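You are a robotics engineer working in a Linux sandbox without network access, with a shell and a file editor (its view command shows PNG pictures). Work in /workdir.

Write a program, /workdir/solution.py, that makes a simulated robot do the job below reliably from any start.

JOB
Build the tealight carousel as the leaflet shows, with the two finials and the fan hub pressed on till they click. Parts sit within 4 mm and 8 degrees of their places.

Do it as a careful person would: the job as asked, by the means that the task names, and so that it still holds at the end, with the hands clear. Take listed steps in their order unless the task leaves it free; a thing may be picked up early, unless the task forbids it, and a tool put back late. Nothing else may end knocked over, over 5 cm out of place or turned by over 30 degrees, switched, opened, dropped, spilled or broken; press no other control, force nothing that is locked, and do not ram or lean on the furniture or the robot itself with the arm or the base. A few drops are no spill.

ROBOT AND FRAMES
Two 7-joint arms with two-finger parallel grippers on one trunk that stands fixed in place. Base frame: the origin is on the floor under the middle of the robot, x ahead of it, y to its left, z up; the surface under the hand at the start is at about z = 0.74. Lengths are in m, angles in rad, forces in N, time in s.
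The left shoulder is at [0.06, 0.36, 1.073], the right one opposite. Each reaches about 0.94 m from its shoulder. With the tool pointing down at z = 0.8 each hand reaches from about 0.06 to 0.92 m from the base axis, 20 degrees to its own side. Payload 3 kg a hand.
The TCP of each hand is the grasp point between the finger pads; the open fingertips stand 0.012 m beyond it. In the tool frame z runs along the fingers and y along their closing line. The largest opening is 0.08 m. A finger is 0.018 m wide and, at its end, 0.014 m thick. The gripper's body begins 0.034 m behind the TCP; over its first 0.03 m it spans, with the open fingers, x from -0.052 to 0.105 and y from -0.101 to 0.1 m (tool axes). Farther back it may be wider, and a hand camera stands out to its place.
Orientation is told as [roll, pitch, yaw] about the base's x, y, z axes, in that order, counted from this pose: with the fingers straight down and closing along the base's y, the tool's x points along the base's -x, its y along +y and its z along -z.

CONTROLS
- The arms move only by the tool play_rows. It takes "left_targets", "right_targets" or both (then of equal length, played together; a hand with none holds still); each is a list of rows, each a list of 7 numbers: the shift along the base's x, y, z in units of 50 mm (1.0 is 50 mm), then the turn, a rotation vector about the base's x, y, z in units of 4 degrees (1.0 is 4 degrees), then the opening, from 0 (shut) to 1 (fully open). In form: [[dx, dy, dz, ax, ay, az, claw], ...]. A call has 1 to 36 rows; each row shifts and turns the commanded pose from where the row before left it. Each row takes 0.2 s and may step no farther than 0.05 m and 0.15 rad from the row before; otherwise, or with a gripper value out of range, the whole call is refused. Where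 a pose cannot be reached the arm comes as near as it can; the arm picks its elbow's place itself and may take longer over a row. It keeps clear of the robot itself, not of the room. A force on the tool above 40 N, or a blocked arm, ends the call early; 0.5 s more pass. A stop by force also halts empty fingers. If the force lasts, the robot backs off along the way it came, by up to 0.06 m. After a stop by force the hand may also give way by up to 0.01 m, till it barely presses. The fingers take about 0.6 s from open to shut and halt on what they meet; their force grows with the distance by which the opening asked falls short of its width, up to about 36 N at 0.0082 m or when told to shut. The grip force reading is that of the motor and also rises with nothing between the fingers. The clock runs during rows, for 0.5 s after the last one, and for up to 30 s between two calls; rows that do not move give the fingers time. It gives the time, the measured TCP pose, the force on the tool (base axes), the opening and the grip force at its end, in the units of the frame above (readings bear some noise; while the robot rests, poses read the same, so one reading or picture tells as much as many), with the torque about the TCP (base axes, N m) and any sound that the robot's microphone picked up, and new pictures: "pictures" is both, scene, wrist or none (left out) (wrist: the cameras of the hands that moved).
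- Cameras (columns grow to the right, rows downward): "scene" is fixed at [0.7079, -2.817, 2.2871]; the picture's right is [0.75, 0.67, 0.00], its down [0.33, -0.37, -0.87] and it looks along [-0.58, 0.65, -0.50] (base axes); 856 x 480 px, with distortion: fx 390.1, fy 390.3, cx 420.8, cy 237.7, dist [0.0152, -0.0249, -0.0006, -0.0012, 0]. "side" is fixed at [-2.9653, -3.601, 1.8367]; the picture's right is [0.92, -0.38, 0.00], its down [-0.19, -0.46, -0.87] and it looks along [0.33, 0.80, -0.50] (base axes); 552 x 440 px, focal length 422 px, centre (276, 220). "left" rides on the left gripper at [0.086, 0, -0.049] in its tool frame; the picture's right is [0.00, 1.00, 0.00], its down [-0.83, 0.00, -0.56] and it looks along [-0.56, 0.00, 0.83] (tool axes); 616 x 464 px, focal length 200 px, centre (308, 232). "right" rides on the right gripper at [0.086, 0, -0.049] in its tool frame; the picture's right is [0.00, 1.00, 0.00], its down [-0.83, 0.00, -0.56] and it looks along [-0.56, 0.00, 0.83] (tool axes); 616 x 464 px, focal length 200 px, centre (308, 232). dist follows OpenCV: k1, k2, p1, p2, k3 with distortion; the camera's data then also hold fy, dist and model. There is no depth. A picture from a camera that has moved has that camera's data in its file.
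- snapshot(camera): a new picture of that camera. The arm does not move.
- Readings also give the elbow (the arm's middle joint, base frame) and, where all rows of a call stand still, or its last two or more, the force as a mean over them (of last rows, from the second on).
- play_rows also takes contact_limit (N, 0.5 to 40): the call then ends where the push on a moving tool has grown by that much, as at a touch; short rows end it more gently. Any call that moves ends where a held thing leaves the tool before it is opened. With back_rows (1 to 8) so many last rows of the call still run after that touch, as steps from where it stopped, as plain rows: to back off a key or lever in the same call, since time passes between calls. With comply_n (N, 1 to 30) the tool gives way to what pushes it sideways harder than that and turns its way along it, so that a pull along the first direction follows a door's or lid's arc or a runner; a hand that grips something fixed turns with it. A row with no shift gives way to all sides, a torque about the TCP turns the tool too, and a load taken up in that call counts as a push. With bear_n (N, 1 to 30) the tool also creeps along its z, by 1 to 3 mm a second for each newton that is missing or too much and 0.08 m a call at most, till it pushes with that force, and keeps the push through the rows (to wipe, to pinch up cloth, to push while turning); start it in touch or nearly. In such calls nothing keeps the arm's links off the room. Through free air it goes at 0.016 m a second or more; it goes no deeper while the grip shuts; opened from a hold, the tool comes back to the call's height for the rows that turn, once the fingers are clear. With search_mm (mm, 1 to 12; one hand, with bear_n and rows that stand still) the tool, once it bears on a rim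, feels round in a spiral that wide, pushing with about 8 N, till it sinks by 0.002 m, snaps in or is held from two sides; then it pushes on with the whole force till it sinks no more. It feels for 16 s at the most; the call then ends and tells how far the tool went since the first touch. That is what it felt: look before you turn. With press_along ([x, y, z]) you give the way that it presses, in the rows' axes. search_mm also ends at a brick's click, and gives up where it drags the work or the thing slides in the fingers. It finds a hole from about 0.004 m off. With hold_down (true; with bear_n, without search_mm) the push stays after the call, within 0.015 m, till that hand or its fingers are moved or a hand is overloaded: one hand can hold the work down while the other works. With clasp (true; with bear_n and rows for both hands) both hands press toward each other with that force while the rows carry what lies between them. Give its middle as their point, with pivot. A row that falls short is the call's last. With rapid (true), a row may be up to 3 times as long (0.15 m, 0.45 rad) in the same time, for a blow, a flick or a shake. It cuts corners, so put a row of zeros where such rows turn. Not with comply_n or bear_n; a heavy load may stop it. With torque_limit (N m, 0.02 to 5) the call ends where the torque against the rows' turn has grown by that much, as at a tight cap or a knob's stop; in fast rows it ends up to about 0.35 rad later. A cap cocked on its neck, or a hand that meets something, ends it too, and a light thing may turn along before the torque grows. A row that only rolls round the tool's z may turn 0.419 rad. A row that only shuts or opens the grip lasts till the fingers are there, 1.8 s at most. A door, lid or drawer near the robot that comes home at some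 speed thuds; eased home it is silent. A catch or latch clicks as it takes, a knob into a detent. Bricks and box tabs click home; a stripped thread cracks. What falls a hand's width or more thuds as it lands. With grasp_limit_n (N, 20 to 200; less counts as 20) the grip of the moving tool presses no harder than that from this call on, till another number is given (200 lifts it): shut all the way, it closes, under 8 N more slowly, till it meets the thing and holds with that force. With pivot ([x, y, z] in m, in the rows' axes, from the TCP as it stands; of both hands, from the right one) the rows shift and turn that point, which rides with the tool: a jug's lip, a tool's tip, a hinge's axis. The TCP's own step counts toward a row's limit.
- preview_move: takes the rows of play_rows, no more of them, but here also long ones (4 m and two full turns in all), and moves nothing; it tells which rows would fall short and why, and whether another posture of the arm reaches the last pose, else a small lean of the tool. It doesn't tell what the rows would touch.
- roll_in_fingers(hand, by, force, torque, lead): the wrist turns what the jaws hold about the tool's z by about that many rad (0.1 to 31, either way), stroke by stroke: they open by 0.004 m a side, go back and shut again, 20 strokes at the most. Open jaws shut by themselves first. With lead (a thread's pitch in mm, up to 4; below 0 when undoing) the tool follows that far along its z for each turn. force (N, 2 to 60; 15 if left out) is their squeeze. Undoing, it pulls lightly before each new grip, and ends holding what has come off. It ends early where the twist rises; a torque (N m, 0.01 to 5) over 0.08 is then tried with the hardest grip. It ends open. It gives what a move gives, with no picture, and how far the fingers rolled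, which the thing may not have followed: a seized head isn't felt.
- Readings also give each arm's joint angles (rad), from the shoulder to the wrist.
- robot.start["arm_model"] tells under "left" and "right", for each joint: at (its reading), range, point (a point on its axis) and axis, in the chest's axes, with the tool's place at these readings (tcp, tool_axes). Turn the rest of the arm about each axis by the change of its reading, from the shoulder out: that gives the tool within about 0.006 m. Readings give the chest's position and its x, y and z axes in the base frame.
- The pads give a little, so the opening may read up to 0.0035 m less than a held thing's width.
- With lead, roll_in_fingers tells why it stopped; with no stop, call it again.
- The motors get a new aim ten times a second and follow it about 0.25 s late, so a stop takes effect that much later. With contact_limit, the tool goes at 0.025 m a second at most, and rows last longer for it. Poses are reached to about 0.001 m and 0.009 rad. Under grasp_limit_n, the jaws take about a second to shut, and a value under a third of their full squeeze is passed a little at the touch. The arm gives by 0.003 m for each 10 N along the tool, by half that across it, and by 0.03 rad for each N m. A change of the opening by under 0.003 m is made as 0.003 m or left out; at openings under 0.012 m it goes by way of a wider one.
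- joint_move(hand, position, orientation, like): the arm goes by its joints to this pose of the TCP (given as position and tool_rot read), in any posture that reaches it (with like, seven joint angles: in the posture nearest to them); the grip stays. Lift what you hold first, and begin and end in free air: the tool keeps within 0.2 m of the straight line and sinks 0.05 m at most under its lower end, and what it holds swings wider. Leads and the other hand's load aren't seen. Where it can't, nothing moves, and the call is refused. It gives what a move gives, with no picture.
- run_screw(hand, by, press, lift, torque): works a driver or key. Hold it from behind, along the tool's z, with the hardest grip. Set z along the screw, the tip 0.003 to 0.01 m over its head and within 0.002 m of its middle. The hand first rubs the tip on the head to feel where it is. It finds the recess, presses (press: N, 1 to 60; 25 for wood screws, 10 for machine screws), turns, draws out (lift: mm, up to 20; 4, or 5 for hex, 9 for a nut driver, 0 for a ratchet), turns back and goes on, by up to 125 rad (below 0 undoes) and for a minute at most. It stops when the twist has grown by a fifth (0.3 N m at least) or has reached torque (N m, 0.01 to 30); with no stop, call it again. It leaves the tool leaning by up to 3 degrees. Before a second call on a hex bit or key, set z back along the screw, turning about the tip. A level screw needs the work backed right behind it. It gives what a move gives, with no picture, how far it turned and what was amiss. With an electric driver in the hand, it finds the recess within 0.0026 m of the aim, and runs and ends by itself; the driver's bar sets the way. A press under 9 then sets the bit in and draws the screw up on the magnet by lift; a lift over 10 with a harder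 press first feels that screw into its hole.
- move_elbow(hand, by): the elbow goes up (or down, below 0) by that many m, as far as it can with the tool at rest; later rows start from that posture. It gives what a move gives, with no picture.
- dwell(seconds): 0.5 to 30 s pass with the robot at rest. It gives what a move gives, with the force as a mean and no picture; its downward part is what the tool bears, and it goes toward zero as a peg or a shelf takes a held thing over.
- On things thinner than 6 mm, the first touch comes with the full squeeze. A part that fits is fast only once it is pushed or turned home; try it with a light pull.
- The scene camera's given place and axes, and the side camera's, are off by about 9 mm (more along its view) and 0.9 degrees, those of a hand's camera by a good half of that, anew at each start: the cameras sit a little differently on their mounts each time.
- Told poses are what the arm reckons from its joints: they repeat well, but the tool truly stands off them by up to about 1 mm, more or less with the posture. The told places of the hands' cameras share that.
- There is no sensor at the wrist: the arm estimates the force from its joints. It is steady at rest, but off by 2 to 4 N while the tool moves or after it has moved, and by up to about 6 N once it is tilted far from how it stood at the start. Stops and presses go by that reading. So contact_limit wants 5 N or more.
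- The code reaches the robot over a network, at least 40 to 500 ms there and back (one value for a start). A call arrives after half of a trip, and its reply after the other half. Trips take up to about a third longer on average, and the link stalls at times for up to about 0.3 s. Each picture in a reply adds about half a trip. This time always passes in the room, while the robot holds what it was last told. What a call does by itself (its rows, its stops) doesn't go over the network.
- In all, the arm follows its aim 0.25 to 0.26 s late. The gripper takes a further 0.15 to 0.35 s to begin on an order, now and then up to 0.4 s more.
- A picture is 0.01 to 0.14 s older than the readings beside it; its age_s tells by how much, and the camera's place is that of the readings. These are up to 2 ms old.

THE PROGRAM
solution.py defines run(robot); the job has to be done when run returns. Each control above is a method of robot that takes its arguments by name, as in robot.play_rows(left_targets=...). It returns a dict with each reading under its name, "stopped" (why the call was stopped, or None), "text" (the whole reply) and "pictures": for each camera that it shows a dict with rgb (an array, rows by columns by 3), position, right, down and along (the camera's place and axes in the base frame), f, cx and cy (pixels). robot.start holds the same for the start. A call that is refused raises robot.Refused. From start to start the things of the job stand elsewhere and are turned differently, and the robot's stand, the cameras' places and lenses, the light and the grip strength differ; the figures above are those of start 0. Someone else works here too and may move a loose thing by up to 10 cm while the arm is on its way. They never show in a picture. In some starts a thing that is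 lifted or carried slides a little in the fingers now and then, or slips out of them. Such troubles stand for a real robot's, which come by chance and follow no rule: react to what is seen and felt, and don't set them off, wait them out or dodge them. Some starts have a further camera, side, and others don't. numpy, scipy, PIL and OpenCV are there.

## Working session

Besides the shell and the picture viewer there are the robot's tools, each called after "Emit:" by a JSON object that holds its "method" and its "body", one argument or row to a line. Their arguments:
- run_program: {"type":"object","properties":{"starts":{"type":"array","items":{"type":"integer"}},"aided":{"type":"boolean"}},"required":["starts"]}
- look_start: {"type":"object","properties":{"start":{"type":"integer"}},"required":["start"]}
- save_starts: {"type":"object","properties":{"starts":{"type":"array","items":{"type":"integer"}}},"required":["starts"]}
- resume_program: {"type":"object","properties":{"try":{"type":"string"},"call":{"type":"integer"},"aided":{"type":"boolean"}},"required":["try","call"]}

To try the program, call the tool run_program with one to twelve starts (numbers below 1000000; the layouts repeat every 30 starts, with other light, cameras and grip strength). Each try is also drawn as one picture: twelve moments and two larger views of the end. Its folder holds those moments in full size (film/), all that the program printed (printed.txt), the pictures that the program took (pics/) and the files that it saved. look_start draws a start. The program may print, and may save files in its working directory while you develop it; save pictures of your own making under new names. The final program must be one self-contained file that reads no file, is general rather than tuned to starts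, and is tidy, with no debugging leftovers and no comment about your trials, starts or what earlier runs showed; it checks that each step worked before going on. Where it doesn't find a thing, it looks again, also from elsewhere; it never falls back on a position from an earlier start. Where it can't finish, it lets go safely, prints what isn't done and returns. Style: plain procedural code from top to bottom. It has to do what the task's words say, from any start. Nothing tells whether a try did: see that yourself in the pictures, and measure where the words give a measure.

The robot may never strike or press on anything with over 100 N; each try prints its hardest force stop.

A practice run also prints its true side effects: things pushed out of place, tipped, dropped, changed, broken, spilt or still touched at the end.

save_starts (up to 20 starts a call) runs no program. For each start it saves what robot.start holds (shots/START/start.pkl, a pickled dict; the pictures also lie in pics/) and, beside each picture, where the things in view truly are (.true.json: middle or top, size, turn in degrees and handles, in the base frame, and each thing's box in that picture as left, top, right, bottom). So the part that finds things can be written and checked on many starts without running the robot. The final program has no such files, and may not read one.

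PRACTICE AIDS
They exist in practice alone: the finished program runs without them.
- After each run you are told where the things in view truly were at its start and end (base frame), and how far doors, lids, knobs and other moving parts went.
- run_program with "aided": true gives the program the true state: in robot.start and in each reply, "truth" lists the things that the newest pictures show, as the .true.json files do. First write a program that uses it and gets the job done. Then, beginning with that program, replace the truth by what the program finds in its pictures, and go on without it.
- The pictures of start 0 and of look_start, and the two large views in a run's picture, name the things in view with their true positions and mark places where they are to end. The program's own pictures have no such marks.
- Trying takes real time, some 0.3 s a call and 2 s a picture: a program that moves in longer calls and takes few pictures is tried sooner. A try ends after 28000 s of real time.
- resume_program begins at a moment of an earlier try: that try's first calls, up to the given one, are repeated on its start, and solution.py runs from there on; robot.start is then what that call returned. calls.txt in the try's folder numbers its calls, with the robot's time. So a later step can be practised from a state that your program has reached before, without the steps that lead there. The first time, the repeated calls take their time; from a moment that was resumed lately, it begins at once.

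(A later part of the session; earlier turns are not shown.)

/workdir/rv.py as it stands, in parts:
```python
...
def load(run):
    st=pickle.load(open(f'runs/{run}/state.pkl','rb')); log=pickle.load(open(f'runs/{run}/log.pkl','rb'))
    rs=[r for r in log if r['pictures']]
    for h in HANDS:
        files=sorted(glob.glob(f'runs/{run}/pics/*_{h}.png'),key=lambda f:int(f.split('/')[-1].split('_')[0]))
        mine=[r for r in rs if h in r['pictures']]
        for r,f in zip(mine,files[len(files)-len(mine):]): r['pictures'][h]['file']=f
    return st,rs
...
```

```bash
cd /workdir && ls runs/069_start250 runs/069_start250/film && ls runs/069_start250/pics | tail -12 && tail -30 runs/069_start250/calls.txt | cut -c1-260
```

```text
runs/069_start250:
calls.txt
film
film.png
pics
printed.txt
solution.py

runs/069_start250/film:
00_0s.png
01_36s.png
02_85s.png
03_138s.png
04_194s.png
05_267s.png
06_422s.png
07_585s.png
08_732s.png
09_857s.png
10_1061s.png
11_1212s.png
756_left.json
756_left.png
765_left.json
765_left.png
768_left.json
768_left.png
771_left.json
771_left.png
774_left.json
774_left.png
779_left.json
779_left.png
694 1161.9 s play_rows
695 1163.0 s play_rows
696 1163.2 s preview_move
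697 1165.3 s play_rows
698 1166.3 s play_rows
699 1166.7 s preview_move
700 1168.4 s play_rows
701 1170.4 s play_rows
702 1171.8 s play_rows
703 1173.5 s play_rows
704 1173.8 s preview_move
705 1179.9 s play_rows
706 1180.9 s play_rows
707 1181.3 s preview_move
708 1183.7 s play_rows
709 1184.7 s play_rows
710 1185.0 s preview_move
711 1187.1 s play_rows
712 1188.2 s play_rows
713 1188.6 s preview_move
714 1190.5 s play_rows
715 1191.5 s play_rows
716 1192.8 s play_rows
717 1197.1 s play_rows
718 1199.0 s play_rows
719 1200.9 s play_rows
720 1202.0 s play_rows
721 1202.5 s preview_move
722 1210.3 s play_rows
723 1211.6 s move_elbow
```

```bash
cd /workdir && sed -n 1330,1786p solution.py
```

```text
    """How tight the open hand's way straight down to a pose is."""
    total = 0
    for lift in (0, 0.008, 0.025, 0.05, 0.09):
        for shape, least in ((fingers(opening), 1.4 * MM), (solid_of("palm"), 5 * MM)):
            room = gap(shape, raised(tool, lift), things)
            if room < least:
                return np.inf
            total += 0.4 * least * (1 / room - 1 / FAR)
    return total


def easiest(tools, costs, bound, opening, things):
    """Which of the tool poses is the cheapest with its crowding added, if any is under the bound, and its cost."""
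    best = None
    for index in np.argsort(costs):
        if costs[index] + 0.5 >= bound:
            break
        cost = costs[index] + crowding(tools[index], opening, things)
        if cost < bound:
            best, bound = index, cost
    return best, bound


def choose(thing, sources, targets, roll):
    """The best way to get a thing from one of these poses to one of the targets: hand, pose, grasp and target."""
    if not (sources and targets):
        return None
    kind, opening, options = thing["kind"], opening_for(thing["kind"]), []
    sources, places = np.array(sources), np.array([target["pose"] for target in targets])
    for cost, grasp in grasps(kind, tilt(thing["pose"]) > 10, roll):
        for hand in HANDS:
            taking = strains(hand, sources @ grasp) + cost + 0.1 * (hand != STATE["hand"])
            if taking.min() < np.inf:
                giving = strains(hand, places @ as_held(kind, grasp)) + [target["cost"] for target in targets]
                options.append((taking.min() + giving.min(), hand, grasp, taking, giving))
    best, bound = None, np.inf
    for least, hand, grasp, taking, giving in sorted(options, key=itemgetter(0)):
        if least + 1.0 >= bound:
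            break
        source, first = easiest(sources @ grasp, taking, bound - giving.min(), opening, STATE["things"])
        if source is not None:
            target, second = easiest(places @ as_held(kind, grasp), giving, bound - first, opening, others(thing))
            if target is not None:
                best, bound = (hand, sources[source], grasp, targets[target]), first + second
    return best


def destinations(thing):
    """Yields where a part may go: to its place, else more upright, else as it lies to where either can be done."""
    homes = free_places(thing["kind"])
    yield homes
    upright = righting_places(thing)
    yield upright
    stages = [place["pose"] for place in spare_places(thing, [tilt(thing["pose"])])]
    for _ in range(4):
        choice = choose(thing, stages, homes + [dict(place, cost=place["cost"] + 1) for place in upright], 0)
        if choice is None:
            break
        yield [dict(cost=0, pose=pose, host=None) for pose in alike(thing["kind"], choice[1])]
        stages = [pose for pose in stages if apart(pose, choice[1]) > 0.1]


def plan(thing, targets, roll):
    """A choice of hand, grasp and target that the robot says it can reach."""
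    for _ in range(16):
        choice = choose(thing, alike(thing["kind"], thing["pose"]), targets, roll)
        if choice is None:
            break
        hand, source, grasp, target = choice
        make_room(hand)
        raise_elbow(hand)
        poses = [aim_of(hand)]
        for tool in (source @ grasp, target["pose"] @ as_held(thing["kind"], grasp)):
            poses += way(hand, poses[-1], tool, tool[2, 3] + 0.1)
            if not feasible(hand, poses):
                if not unfold(hand):
                    UNREACHABLE[hand].append(tool)
                break
        else:
            return choice
    return None


# ---------------------------------------------------------------- building

# The pins that stand out of the beam and take the parts that click, in those parts' frames.
PINS = {"finial": dict(pieces=[("beech", turned((3.9, 1), (3.9, 7), (3.1, 8)))], holes=[]),
        "hub": dict(pieces=[("brass", turned((2.7, -16), (2.7, 7), (1.9, 8)))], holes=[])}
# The beam and the vanes hide their places, which are therefore looked at from both sides.
SIDE_LOOKS = {"beam": [0.045, -0.045], "vane": [0.075, -0.075]}
SETBACKS = 18


def holding(hand):
    held = ARMS[hand]["held"]
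    return held is not None and abs(STATE["reply"][hand + "_width"] + 0.001 - held["width"]) < 0.003


def inspect(hand, view):
    """Measures how the held part lies in the fingers, where it may slide, swing or come square. Tells if it could."""
    held, tool = ARMS[hand]["held"], view["tool"]
    plumb = tool @ frame(pitch=np.degrees(np.arctan2(-tool[2, 0], -tool[2, 2])))
    skew = np.degrees(held["hold"][1, 2] * np.cross([0, 1, 0], held["hold"][:3, 2]))
    holds = [held["hold"]] + [nudged(np.eye(4), np.r_[0, 0, 0, skew]) @ held["hold"]] * int(norm(skew) > 4)
    starts = [plumb @ frame(slide * MM * UP, pitch=swing) @ inv(plumb) @ tool @ hold
              for hold in holds for slide in (0, 7, 14, -7, -14) for swing in (0, 11, -11, 22, -22)]
    pose, good = best_fit([view], bare(PARTS[held["kind"]]), starts, [0.3, 1, 4, max(norm(skew) / 3, 1), 8, 1], plumb)
    if good > 0.3:
        held.update(hold=inv(tool) @ pose, pose=pose)
    return good > 0.3 and holding(hand)


def steady(hand, view):
    """Whether the held part is seen to lie in the fingers as it did when it was last measured."""
    held = ARMS[hand]["held"]
    before = held["hold"]
    return inspect(hand, view) and norm(step_between(before, held["hold"])[:3]) < 0.004


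def let_go(hand):
    """Opens the fingers and takes them up and off the part."""
    held = ARMS[hand]["held"]
    held["pose"] = tool_now(hand) @ held["hold"]
    grip(hand, max(opening_for(held["kind"]), min(STATE["reply"][hand + "_width"] + 0.01, 0.08)))
    ARMS[hand]["held"] = None
    move(hand, raised(aim_of(hand), 0.035), stride=0.006)


def reach_for(hand, thing, grasp):
    """Looks at a part from close by and lowers the fingers to this pose on it. Tells if they got there."""
    tool = thing["pose"] @ grasp
    views = look_from(hand, tool @ frame([-0.07, 0.02, -0.06])) + look_from(hand, raised(tool, 0.04))
    if not views or not locate(thing, views):
        return False
    tool = thing["pose"] @ grasp
    if not travel(hand, raised(tool, 0.03)) or move(hand, tool, stride=0.005, contact_limit=7)["stopped"]:
        move(hand, raised(aim_of(hand), 0.04), stride=0.01)
        return False
    return True


def take(hand, thing, grasp):
    """Shuts the fingers on a part. Tells if they hold it."""
    kind = thing["kind"]
    ARMS[hand]["opening"] = opening_for(kind)
    if not reach_for(hand, thing, grasp):
        return False
    hold = inv(as_held(kind, grasp))
    hold[[0, 2], 3] += (inv(tool_now(hand)) @ thing["pose"] - inv(grasp))[[0, 2], 3]
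    thing.update(hold=hold, width=round(GRIPS[kind][1] * MM, 3), source=thing["pose"])
    ARMS[hand]["held"] = thing
    grip(hand, 0)
    if not holding(hand):
        let_go(hand)
    return holding(hand)


def pick(hand, thing, grasp):
    """Takes a part out of where it lies. Tells if it is in the hand."""
    if take(hand, thing, grasp):
        move(hand, raised(aim_of(hand), min(entry_of(thing["kind"]), 0.014) + 0.008), stride=0.004)
        if not holding(hand):
            let_go(hand)
    return holding(hand)


def press(hand, force, rows, **options):
    """Pushes the held part down. Tells if it clicked."""
    heard = play(hand, [aim_of(hand)] * rows, bear_n=force, press_along=[0, 0, -1], **options).get("heard", "")
    return "snap" in heard or "click" in heard


def insert(hand, goal):
    """Lowers the held part into its place, presses it home and notes if it clicked. Tells if it went in."""
    thing = ARMS[hand]["held"]
    kind = thing["kind"]
    deep_enough = goal[2, 3] + (0.0055 if kind in PINS else 0.0025)
    clicked = press(hand, 10, 30 if kind == "beam" else 18)
    if holding(hand) and not clicked and tool_now(hand)[2, 3] > deep_enough:
        clicked = press(hand, 10, 10, search_mm=3)
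    if not holding(hand) or not clicked and tool_now(hand)[2, 3] > deep_enough:
        return False
    if kind in PINS:
        thing["clicked"] = clicked or any(press(hand, force, 12) for force in (15, 20, 25, 30, 30))
    return True


def sight_place(kind, host, spot, views):
    """Measures where the held part has to go; None if what it goes on is not there."""
    if kind in PINS:
        beam = known("beam")[0]
        place = host["pose"] @ spot
        place = frame(place[:3, 3] if host is beam else beam["pose"][:3, 3] + 29 * MM * UP, heading(place[:, 0]))
        views = unhidden(views, beam, *known("pillar"), *known("turntable"))
        pose, good = fit(views, PINS[kind], place, [2, 2, 0, 0, 0, 0], (7, 4, 3, 2))
        if good > 0.4 and apart(pose, place) < 0.004:
            return pose
        return place if in_place(beam, views) else None
    if kind != "beam":
        return host["pose"] @ spot if locate(host, views) else None
    if not all([locate(thing, views) for thing in known("pillar") + known("turntable")]):
        return None
    first, second = (apply(pillar["pose"], 112 * MM * UP) for pillar in known("pillar"))
    yaw = heading((host["pose"] @ spot)[:, 0])
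    return frame((first + second) / 2 - 17 * MM * UP, yaw + wrapped(heading(second - first) - yaw, 180))


def put(hand, host, spot):
    """Fits the held part at a spot on its host and lets go of it. Tells if it went in."""
    thing, place, views = ARMS[hand]["held"], host["pose"] @ spot, []
    kind, entry = thing["kind"], entry_of(thing["kind"])
    for aside in SIDE_LOOKS.get(kind, [0.04]):
        if holding(hand):
            views += look_from(hand, raised(place, entry) @ inv(thing["hold"]) @ frame([-0.04, aside, -0.035]))
    for above, check in ((0.03, inspect), (0.007, steady)):
        if not (holding(hand) and travel(hand, raised(place, entry + above) @ inv(thing["hold"]))):
            return False
        views.append(view_here(hand))
        place = sight_place(kind, host, spot, views) if check(hand, views[-1]) else None
        if place is None or lean_of(place @ inv(thing["hold"])) > MOST_LEAN:
            return False
    goal = place @ inv(thing["hold"])
    if kind == "beam":
        tip = apply(known("turntable")[0]["pose"], 0.13 * UP)
        move(hand, shifted(goal, np.r_[(tip - place[:3, 3])[:2], entry + 0.003]), stride=0.01, still=1)
        move(hand, raised(goal, 0.022), stride=0.003, contact_limit=8)
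    else:
        move(hand, raised(goal, entry + 0.003), stride=0.01, still=1)
    if not (holding(hand) and insert(hand, goal)):
        move(hand, raised(aim_of(hand), entry + 0.015), stride=0.004)
        return False
    let_go(hand)
    thing.update(host=host, pose=host["pose"] @ spot if kind in ("beam", "pillar") else place)
    return True


def set_down(hand, *places):
    """Lowers the held part till it touches, at the first of these places that the hand gets to, and lets go of it."""
    held = ARMS[hand]["held"]
    for place in places:
        if holding(hand) and travel(hand, raised(place, 0.03) @ inv(held["hold"])):
            inspect(hand, view_here(hand))
            break
    if holding(hand):
        down = (place @ inv(held["hold"]))[2, 3] - aim_of(hand)[2, 3] - 0.002
        move(hand, raised(aim_of(hand), down), stride=0.004, contact_limit=6)
    let_go(hand)


def is_seated(hand, thing):
    """Whether a part that the hand has just fitted is seen in its place, unless it has been felt to go onto its pin."""
    return thing["kind"] in PINS or thing["host"]["kind"] == STEPS[thing["kind"]][0] and (
        in_place(thing, [view_here(hand)]) or in_place(thing, look_round(middle_of(thing))))


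def press_again(thing):
    """Presses a part that sits on its pin but hasn't clicked, in a new hold with the fingertips above its foot."""
    thing["pose"] = raised(thing["pose"], 0.002)
    choice = plan(thing, [dict(cost=0, pose=pose) for pose in alike(thing["kind"], thing["pose"])], 0)
    if choice:
        hand, thing["pose"], grasp, _ = choice
        if take(hand, thing, raised(grasp, max(0.015 - grasp[2, 3], 0))):
            insert(hand, tool_now(hand))
            let_go(hand)


def carry_over(hand, thing, grasp, target):
    """Takes a part to its target. Tells if it then sits in its place on the carousel."""
    host, tool = target["host"], thing["pose"] @ grasp
    if not pick(hand, thing, grasp):
        UNREACHABLE[hand].append(tool)
        return False
    if host is None:
        set_down(hand, target["pose"], thing["source"])
        return False
    spot = inv(host["pose"]) @ target["pose"]
    for _ in range(3):
        if put(hand, host, spot):
            return is_seated(hand, thing)
        if not holding(hand):
            break
        look_round(known("base")[0]["pose"][:3, 3])
    else:
        UNREACHABLE[hand].append(tool)
    set_down(hand, thing["source"])
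    return False


def rolls(thing):
    """Whether a part lies on its round side, so that it would slip from under a finger."""
    return thing["kind"] in ("tree", "pillar", "finial") and tilt(thing["pose"]) > 45


def ways_out(thing):
    """Yields short, clear slides of a part that keep off the table's edge; first those to where it can be grasped."""
    kind, pose, around = thing["kind"], thing["pose"], others(thing)
    lengths, fan, least = ((0.045, 0.08), 15, -0.001) if rolls(thing) else ((0.02, 0.045), 30, 0.001)
    least = min(least, gap(solid_of(kind), raised(pose, 0.003), around) - 0.001)
    steps = [length * toward(angle) for length in lengths for angle in range(0, 360, fan)]
    steps = [step for step in steps if (step[0] > -0.001 or pose[0, 3] + step[0] > 0.425) and all(
        gap(solid_of(kind), shifted(pose, share * step + 0.003 * UP), around) > least for share in (0.3, 0.6, 1))]
    steps.sort(key=lambda step: abs(pose[0, 3] + step[0] - 0.55) + np.random.uniform(0, 0.015))
    for step in steps:
        thing["pose"] = shifted(pose, step)
        choice = choose(thing, alike(kind, thing["pose"]), free_places(kind) + spare_places(thing, [tilt(pose)]), 0)
        thing["pose"] = pose
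        if choice:
            yield step
    yield from steps


def lowest(points):
    return points[points[:, 2] < points[:, 2].min() + 0.001].mean(axis=0)


def shut_fingers(point, yaws):
    """Poses of the shut fingers with their lowest corner at a point."""
    tools = [frame(point, *angles) @ FINGERS_DOWN for angles in product(yaws, range(-48, 49, 12), range(-24, 25, 12))]
    return np.array([shifted(tool, point - lowest(apply(tool, np.vstack(finger_pieces(0))))) for tool in tools])


def approaches(thing, step):
    """Poses of the shut fingers from which to slide a part by a step, and their costs.

    They stand behind the part if it rolls, else over its top.
    """
    points = apply(thing["pose"], solid_of(thing["kind"])["points"])
    if not rolls(thing):
        return shut_fingers(0.003 * UP - lowest(-points), range(0, 360, 15)), 0
    middle, ahead, asides = middle_of(thing), step / norm(step), MM * np.arange(-12, 13, 3)
    behind = middle - (np.max((middle - points) @ ahead) + 0.02) * ahead
    tools = shut_fingers(lowest(points) + 0.005 * UP, heading(step) + np.arange(0, 360, 90))
    tools[:, :2, 3] = behind[:2] - 0.012 * tools[:, :2, 2]
    return (np.vstack([shifted(tools, aside * np.cross(UP, ahead)) for aside in asides]),
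            np.repeat(np.abs(asides) / 0.006, len(tools)))


def plan_slide(thing):
    """A hand, the pose of its shut fingers at a part and a slide that they can make, if there is any."""
    for step in ways_out(thing):
        tools, off_centre = approaches(thing, step)
        for hand in sorted(HANDS, key=lambda each: norm(middle_of(thing) - SHOULDERS[each])):
            costs = strains(hand, tools) + off_centre
            for share in (0.4, 0.8, 1.15):
                costs = [cost + crowding(shifted(tool, share * step), 0, others(thing)) if cost < np.inf else cost
                         for tool, cost in zip(tools, costs)]
            best = easiest(tools, costs, np.inf, 0, STATE["things"])[0]
            if best is not None:
                return hand, tools[best], 1.15 * step
    return None


def slide(thing):
    """Pushes, drags or tips a part that no grasp will take, with the shut fingers."""
    choice = plan_slide(thing)
    if choice is None:
        return
    hand, tool, step = choice
    ARMS[hand]["opening"] = 0
    if reach_for(hand, thing, inv(thing["pose"]) @ tool):
        if rolls(thing):
            move(hand, shifted(aim_of(hand), step), stride=0.004, contact_limit=8)
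        else:
            press(hand, 6, 8)
            move(hand, shifted(aim_of(hand), step), stride=0.002, bear_n=6, press_along=[0, 0, -1])
        move(hand, raised(aim_of(hand), 0.04), stride=0.01)


def queue_of(kind):
    """The loose parts of a kind in the order in which they are taken.

    Tealights that stand go before those on their rims and make room for them. Of other parts a fallen one goes first,
    and one that has fallen onto the carousel is cleared away before any more are fitted round it.
    """
    queue = sorted(loose(kind), key=lambda thing: tilt(thing["pose"]) // 10, reverse=kind != "tealight")
    in_the_way = [thing for thing in queue if apart(thing["pose"], known("base")[0]["pose"]) < 0.09]
    return in_the_way if in_the_way and kind != "tealight" else queue


def next_move(kind):
    """The part to take next and the plan for it: to its place if possible, else to where it can be taken anew."""
    for thing in loose(kind):
        unsink(thing)
    for roll, thing in product(ROLLS, queue_of(kind)):
        for targets in destinations(thing):
            choice = plan(thing, targets, roll)
            if choice:
                return thing, choice
    return None, None


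def wanting():
    """The kinds of which not all are in their places, in the leaflet's order."""
    return [kind for kind in STEPS if sum(bool(thing["host"]) for thing in known(kind)) < KIT[kind][0]]


def unclicked(kind):
    return [thing for thing in known(kind) if kind in PINS and thing["host"] and not thing.get("clicked")]


def unblock(kind, again):
    """Finds a part that no grasp will take anew. It slides the part first if it has fallen over or this didn't help."""
    for poses in UNREACHABLE.values():
        poses.clear()
    thing = (queue_of(kind) + known("base"))[0]
    if thing["kind"] == kind:
        if again or tilt(thing["pose"]) > 10:
            slide(thing)
        STATE["things"] = others(thing)
    search(middle_of(thing), [kind])


def fit_all(kind):
    """Fits the parts of a kind. After a setback it finds the part anew and goes on. Tells if all are in place."""
    setbacks, blocked = 0, False
    while kind in wanting() and setbacks < SETBACKS:
        thing, choice = next_move(kind)
        if choice is None:
            setbacks += 4
            unblock(kind, blocked)
        else:
            hand, thing["pose"], grasp, target = choice
            if not carry_over(hand, thing, grasp, target):
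                setbacks += 1
                STATE["things"] = others(thing)
                search(middle_of(thing), [kind])
        blocked = choice is None
    for thing in unclicked(kind):
        press_again(thing)
    return kind not in wanting()


def build():
    """Finds the kit and goes through the leaflet's steps as far as they succeed."""
    if take_stock():
        for kind in STEPS:
            if not fit_all(kind):
                break


def withdraw():
    """Sets down what the hands still hold and takes them clear of the work."""
    for hand in HANDS:
        if ARMS[hand]["held"]:
            set_down(hand, ARMS[hand]["held"]["source"])
        park(hand)


def run(robot):
    STATE.update(robot=robot, reply=robot.start)
    for task in (build, withdraw):
        try:
            task()
        except robot.Refused as refusal:
            print("The robot refused a move:", refusal)
    undone = wanting() + [kind + " (no click was heard)" for kind in PINS if unclicked(kind)]
    print("Not done: " + ", ".join(undone) if undone else "The carousel is built.")
```

```bash
cd /workdir && cat > t61.py <<'EOF'
import glob, json, os, re
import numpy as np, cv2
from PIL import Image, ImageDraw
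base={245:(.527,.150),246:(.519,.010),247:(.538,.119),248:(.652,.105),249:(.532,.052),250:(.428,.109),251:(.666,.086),252:(.505,.056),253:(.484,-.005),254:(.624,.058),255:(.669,.109),256:(.580,.015)}
tiles=[]
for s,(x,y) in base.items():
    d=f'runs/069_start{s}'
    fs=sorted(glob.glob(d+'/pics/*.png'),key=lambda f:int(os.path.basename(f).split('_')[0]))
    print(s,len(fs),[os.path.basename(f) for f in fs[-3:]], open(d+'/printed.txt').read().strip())
    im=Image.open(fs[-1]).convert('RGB').resize((462,348))
    ImageDraw.Draw(im).text((4,4),f'{s} {os.path.basename(fs[-1])}',fill=(255,255,0))
    tiles.append(np.array(im))
Image.fromarray(np.vstack([np.hstack(tiles[i:i+4]) for i in (0,4,8)])).save('v/r.png')
EOF
python3 t61.py; grep -v "play_rows$\|preview_move$" runs/069_start250/calls.txt | head -20
```

```text
245 176 ['809_left.png', '812_left.png', '817_left.png'] The carousel is built.
246 157 ['726_left.png', '729_left.png', '734_left.png'] The carousel is built.
247 157 ['719_left.png', '722_left.png', '727_left.png'] The carousel is built.
248 168 ['771_left.png', '774_left.png', '779_left.png'] The carousel is built.
249 163 ['756_left.png', '760_left.png', '765_left.png'] The carousel is built.
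250 163 ['771_left.png', '774_left.png', '779_left.png'] The carousel is built.
251 157 ['734_left.png', '737_left.png', '742_left.png'] The carousel is built.
252 156 ['724_left.png', '727_left.png', '732_left.png'] The carousel is built.
253 189 ['847_left.png', '850_left.png', '855_left.png'] The carousel is built.
254 150 ['688_left.png', '691_left.png', '697_left.png'] The carousel is built.
255 156 ['721_left.png', '724_left.png', '730_left.png'] The carousel is built.
256 177 ['818_left.png', '821_left.png', '826_left.png'] The carousel is built.
34 63.1 s move_elbow
95 179.8 s move_elbow
178 306.7 s joint_move
185 321.1 s move_elbow
215 370.0 s move_elbow
299 524.7 s move_elbow
474 814.9 s move_elbow
532 909.0 s move_elbow
563 956.2 s move_elbow
624 1047.7 s move_elbow
656 1101.2 s move_elbow
690 1154.4 s joint_move
723 1211.6 s move_elbow
```

View /workdir/v/r.png

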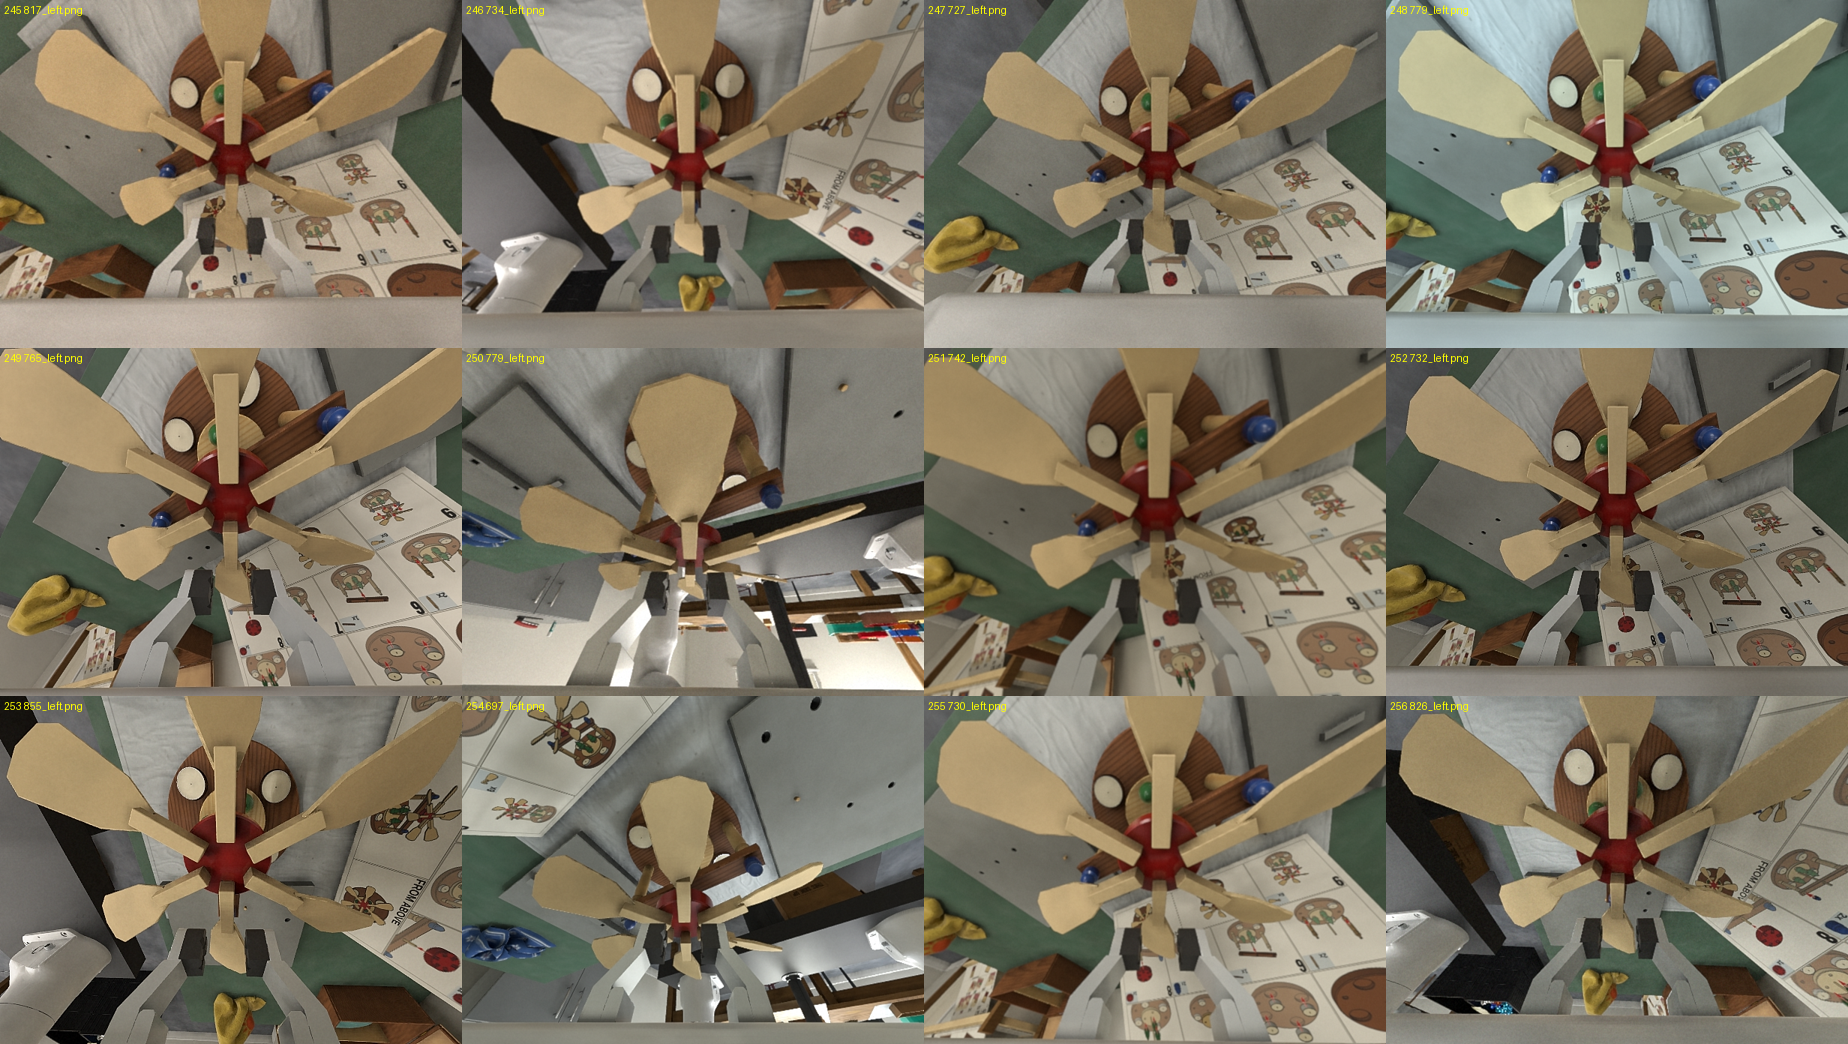

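```bash
cd /workdir && cat runs/069_start250/pics/779_left.json; echo; cat > t62.py <<'EOF'
import glob, json, os, re
import numpy as np, cv2
from PIL import Image, ImageDraw
base={245:(.527,.150),246:(.519,.010),247:(.538,.119),248:(.652,.105),249:(.532,.052),250:(.428,.109),251:(.666,.086),252:(.505,.056),253:(.484,-.005),254:(.624,.058),255:(.669,.109),256:(.580,.015)}
tiles=[]
for s,(x,y) in base.items():
    d=f'runs/069_start{s}'
    fs=sorted(glob.glob(d+'/pics/*.png'),key=lambda f:int(os.path.basename(f).split('_')[0]))
    best=[]
    for f in fs[-56:-22]:
        j=json.load(open(f[:-3]+'json'))
        p=np.array(j['position']); R=np.c_[j['right'],j['down'],j['along']]
        l=(np.array([x,y,.82])-p)@R
        if l[2]<0.05: continue
        u=np.array([j['cx'],j['cy']])+j['f']*l[:2]/l[2]
        if not(120<u[0]<500 and 70<u[1]<330) or np.linalg.norm(l)>0.3: continue
        im=np.array(Image.open(f).convert('RGB')); r=int(j['f']*0.135/l[2])
        c=cv2.getRectSubPix(im,(2*r,2*r),(float(u[0]),float(u[1]))); c=cv2.resize(c,(330,330),interpolation=cv2.INTER_CUBIC)
        a=c.astype(float)+8
        blue=(a[...,2]/a[...,1]>1.45)&(a[...,2]/a[...,0]>1.8); green=(a[...,1]/a[...,0]>1.6)&(a[...,1]/a[...,2]>1.4)
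        n,_,st,_=cv2.connectedComponentsWithStats(blue.astype(np.uint8)); ar=sorted(st[1:,4],reverse=True)+[0,0]
        best.append((min(ar[1],150)*3+green[100:230,100:230].sum(),f,c))
    best.sort(key=lambda b:-b[0])
    for _,f,c in best[:2]:
        im=Image.fromarray(c); ImageDraw.Draw(im).text((4,4),f'{s} {os.path.basename(f)}',fill=(255,255,0)); tiles.append(np.array(im))
Image.fromarray(np.vstack([np.hstack(tiles[i:i+6]) for i in (0,6,12,18)])).save('v/r.png')
EOF
python3 t62.py
```

```text
{"position": [0.5522, 0.0621, 0.9801], "right": [-0.3731, -0.9277, 0.0082], "down": [-0.6087, 0.2514, 0.7526], "along": [-0.7003, 0.2757, -0.6584], "f": 200.3, "cx": 308.0, "cy": 232.0, "age_s": 0.038}
```

View /workdir/v/r.png

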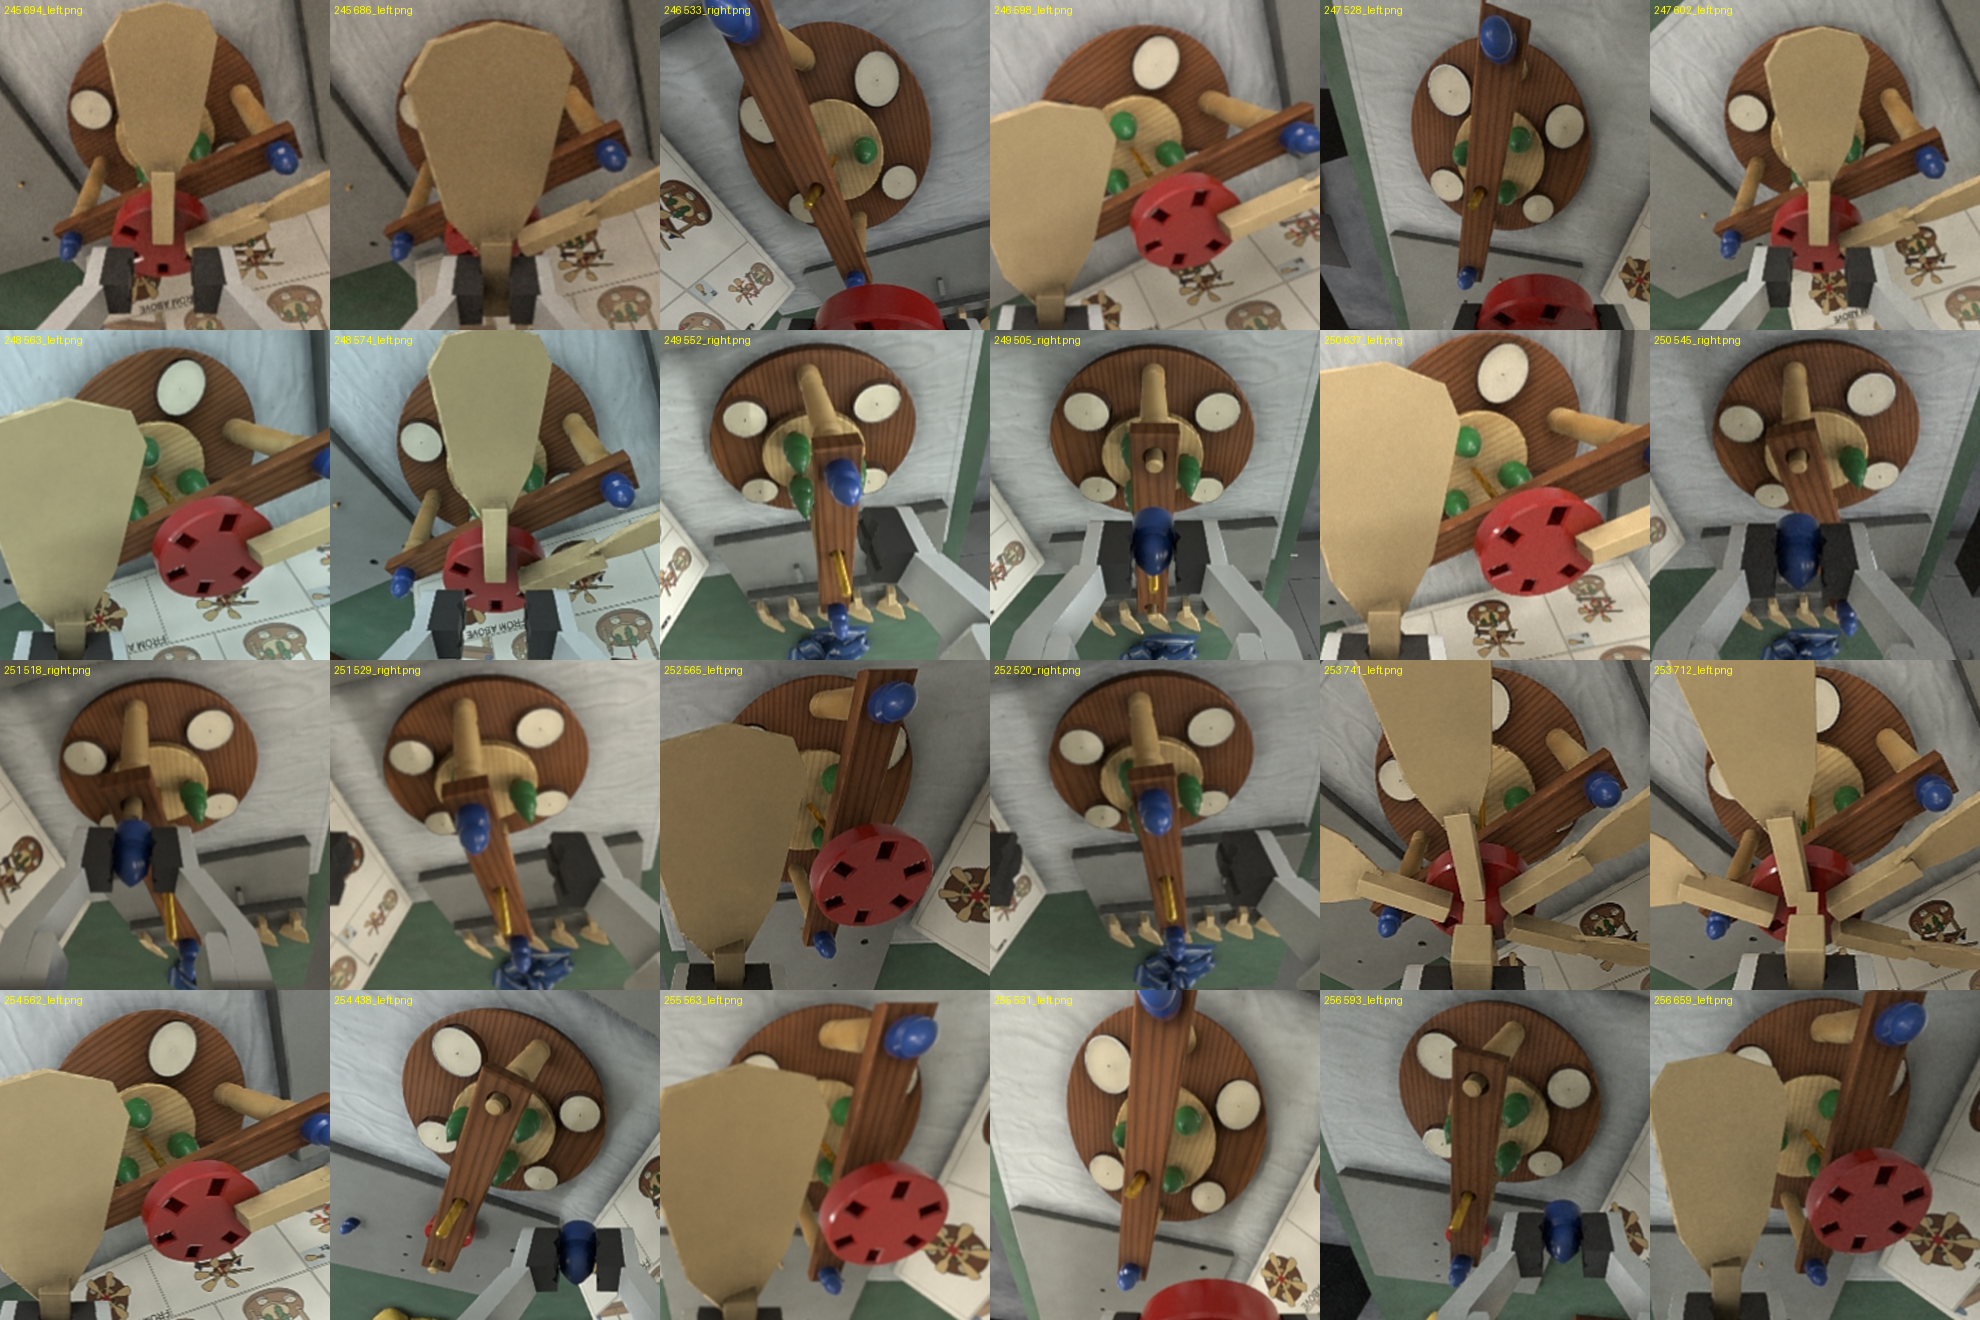

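```bash
cd /workdir && grep -n "def look_round" -A32 solution.py | head -60; grep -n "^def search" -A22 solution.py; cat > t63.py <<'EOF'
import glob, json, os
import numpy as np
for s in range(245,257):
    d=f'runs/069_start{s}'
    fs=sorted(glob.glob(d+'/pics/*.json'),key=lambda f:int(os.path.basename(f).split('_')[0]))
    out=''
    for f in fs:
        j=json.load(open(f)); n=os.path.basename(f)[:-5]
        z=j['position'][2]
        out+= ('H' if z>1.03 else 'h' if z>0.985 else 'm' if z>0.92 else '.') if 'left' in n or 'right' in n else '?'
    print(s,out)
EOF
python3 t63.py
```

```text
1181:def look_round(centre):
1182-    """Views of a place from several sides, by the nearer hand unless the other one holds a part."""
1183-    hand = min(HANDS, key=lambda each: (not ARMS[each]["held"], norm(centre - SHOULDERS[each])))
1184-    if not ARMS[hand]["held"]:
1185-        ARMS[hand]["opening"] = 0.08
1186-    bearing = heading(centre - SHOULDERS[hand]) + WRIST_MIDDLE[hand]
1187-    place = np.r_[centre[:2], STATE["table"] + 0.225]
1188-    views = [view for yaw in bearing + np.array([-135, -45, 45, 135])
1189-             for view in look_from(hand, camera_at(place - 0.11 * toward(yaw), yaw))]
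1190-    for thing in known("base") + known("tray") + known("rack"):
1191-        near = views and norm((thing["pose"][:3, 3] - centre)[:2]) < 0.15
1192-        if near and (thing["kind"] == "base" or not in_place(thing, views)):
1193-            find_support(thing, views, 0.5)
1194-    return views
1195-
1196-
1197-def search(centre, kinds):
1198-    """Looks round a place, and then ever farther from it, till no part of these kinds is missing."""
1199-    sweep = lattice(known("base")[0]["pose"][:3, 3] + [-0.03, 0, 0], [0.11, 0.44, 0], 0.22)
1200-    for place in [centre, *sweep[np.argsort(norm(sweep - centre, axis=1))]]:
1201-        views = look_round(place)
1202-        for kind in KIT:
1203-            seek(views, kind, place, [0.18, 0.18])
1204-        if not any(map(missing, kinds)):
1205-            break
1206-
1207-
1208-def take_stock():
1209-    """Finds the base, calibrates both cameras on it and finds the parts. Tells if the work can begin."""
1210-    if not find_base():
1211-        return False
1212-    seen = []
1213-    for hand in ("right", "left"):
1197:def search(centre, kinds):
1198-    """Looks round a place, and then ever farther from it, till no part of these kinds is missing."""
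1199-    sweep = lattice(known("base")[0]["pose"][:3, 3] + [-0.03, 0, 0], [0.11, 0.44, 0], 0.22)
1200-    for place in [centre, *sweep[np.argsort(norm(sweep - centre, axis=1))]]:
1201-        views = look_round(place)
1202-        for kind in KIT:
1203-            seek(views, kind, place, [0.18, 0.18])
1204-        if not any(map(missing, kinds)):
1205-            break
1206-
1207-
1208-def take_stock():
1209-    """Finds the base, calibrates both cameras on it and finds the parts. Tells if the work can begin."""
1210-    if not find_base():
1211-        return False
1212-    seen = []
1213-    for hand in ("right", "left"):
1214-        views = calibrate(hand)
1215-        if not views:
1216-            return False
1217-        seen += views
1218-        find_leaflet(seen)
1219-        survey(hand, views)
245 H??HHHHmmm.mmmhHmmmmm.mmmh..............mmmm..mmmm...mmmm.......m.mmmm......mmmmmm..................mmhm.mmmmmmm..hhmmm..mmm..mmm..hhm..hhhhh..hhhhh..hhhhh..hhhhh..hhhhh..hhhhh
246 H??HHHhmmm.mmmhHmmmmm.mmmmh....................mmmm......mmmmmm..m...........m...mmmm.mmmmmmm..hhmmm..mmm..mmmm.hhm..hhhhh..hhhhh..hhhhh..hhhhh..hhhhh..hhhhh
247 H??HHHhmmm.mmmhhmmm.m.mmmm............m........mmmmm.....mmmmmm........m.........mmmm.mmmmm.m..mmmmm..mmm..mmm..hhm..hhhhh..hhhmh..hhhhh..hhhmh..hhhhh..hhhhh
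248 H??HHHhmmm.mmmhHmmm.m.mmmhm.............m.....m...mmmmmm........m.........mmmmmmmmmm....hhmmm..mmm..mmm..hhm..hhhhh..hhhhh..hhhhh..hhhhh..hhhhh..mmmmm.mmmmm.mmmm..hhhhh
249 H??HHHHmmm.mmmhHmmmmm.mmmmh....................mmmm......mmmmmm........m.....m...mmmm.mmmmm.m..mmmm..hhhmm..mmm..mmmm.hhm..hhhhh..hhhhh..hhhhh..hhhhh..hhhhh..hhhhh
250 H??HHHhmmm.mmmhHmmmmm.mmmmh....................mmmm......mmmmmm........m.........mmmm.mmmmmmm..mmmm..hhmmm..mmm..mmmm.hhm..hhhhh..hhhhh..hhhhh..hhhhh..hhhhh..hhhmm
251 H??HHHhmmm.mmmhHmmm.m.mmmm.....................mmmm......mmmmmm........m.........mmmm..mmmm....hhmmm..mmm..mmmm.hhm..hhhhh..hhhhh..hhhhh..hhhhh..hhhhh..hhhhh
252 H??HHHhmmm.mmmhHmmmmm.mmmmm.......................mmmmmm..mmmm........m.........mmmmmmmmmm.m..hhmmm..mmm..mmmm.hhm..hhhhh..hhhhh..hhhhh..hhhhh..hhhhh..hhhhh
253 H??HHHhmmm.mmmhHmmmmm.mmmmh.......................mmmmmm..m...........m...mmmmmmmmmm.m..hhmmm..mmm..mmmm.hhm..hhhhh..hhhmh..hhhhh..hhhhh..hhhhh..hhhhhhhhhHhhhhhhhhhhhhhh.mmmm..hHhhhhhhhHhhh
254 H??HHHhmmm.mmmhHmmm.m.mmmh..................h.....mmmmmm........m.....m...mmhm.mmmmm.m..hhmmm..mmm..mmmm.hhm..hhhhh..hhhhh..hhhhh..hhhhh..hhhhh..hhhhh
255 H??HHHhmmm.mmmhHmmm.m.mmmmm.......mmmm..................mmmmmm........m.........mmmm..mmmm....hhmmm..mmm..mmm..hhm..hhhhh..hhhhh..hhhhh..hhhhh..hhhhh..hhhhh
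256 H??HHHhmmm.mmmhhmmmmm.mmmm.................mmmm....m..mmmm.m.mmmm......mmmmmm........m.....m...mmmmmmmmhm.mmmmm.m..hhhmm..mmm..mmm..hhm..hhhhh..hhhhh..hhhhh..hhhhh..hhhhh..hhhhh
```

```bash
cd /workdir && cat > t64.py <<'EOF'
import glob, json, os, sys
import numpy as np
from PIL import Image, ImageDraw
s,a,b=map(int,sys.argv[1:4]); cols=int(sys.argv[4]) if len(sys.argv)>4 else 8
fs=sorted(glob.glob(f'runs/069_start{s}/pics/*.png'),key=lambda f:int(os.path.basename(f).split('_')[0]))[a:b]
w=1920//cols; h=w*464//616
sheet=Image.new('RGB',(w*cols,h*((len(fs)+cols-1)//cols)))
for i,f in enumerate(fs):
    im=Image.open(f).convert('RGB').resize((w,h),Image.LANCZOS); ImageDraw.Draw(im).text((3,3),os.path.basename(f)[:-4],fill=(255,255,0))
    sheet.paste(im,(w*(i%cols),h*(i//cols)))
sheet.save('v/r.png')
EOF
python3 t64.py 253 142 190 8
```

```text
(no output)
```

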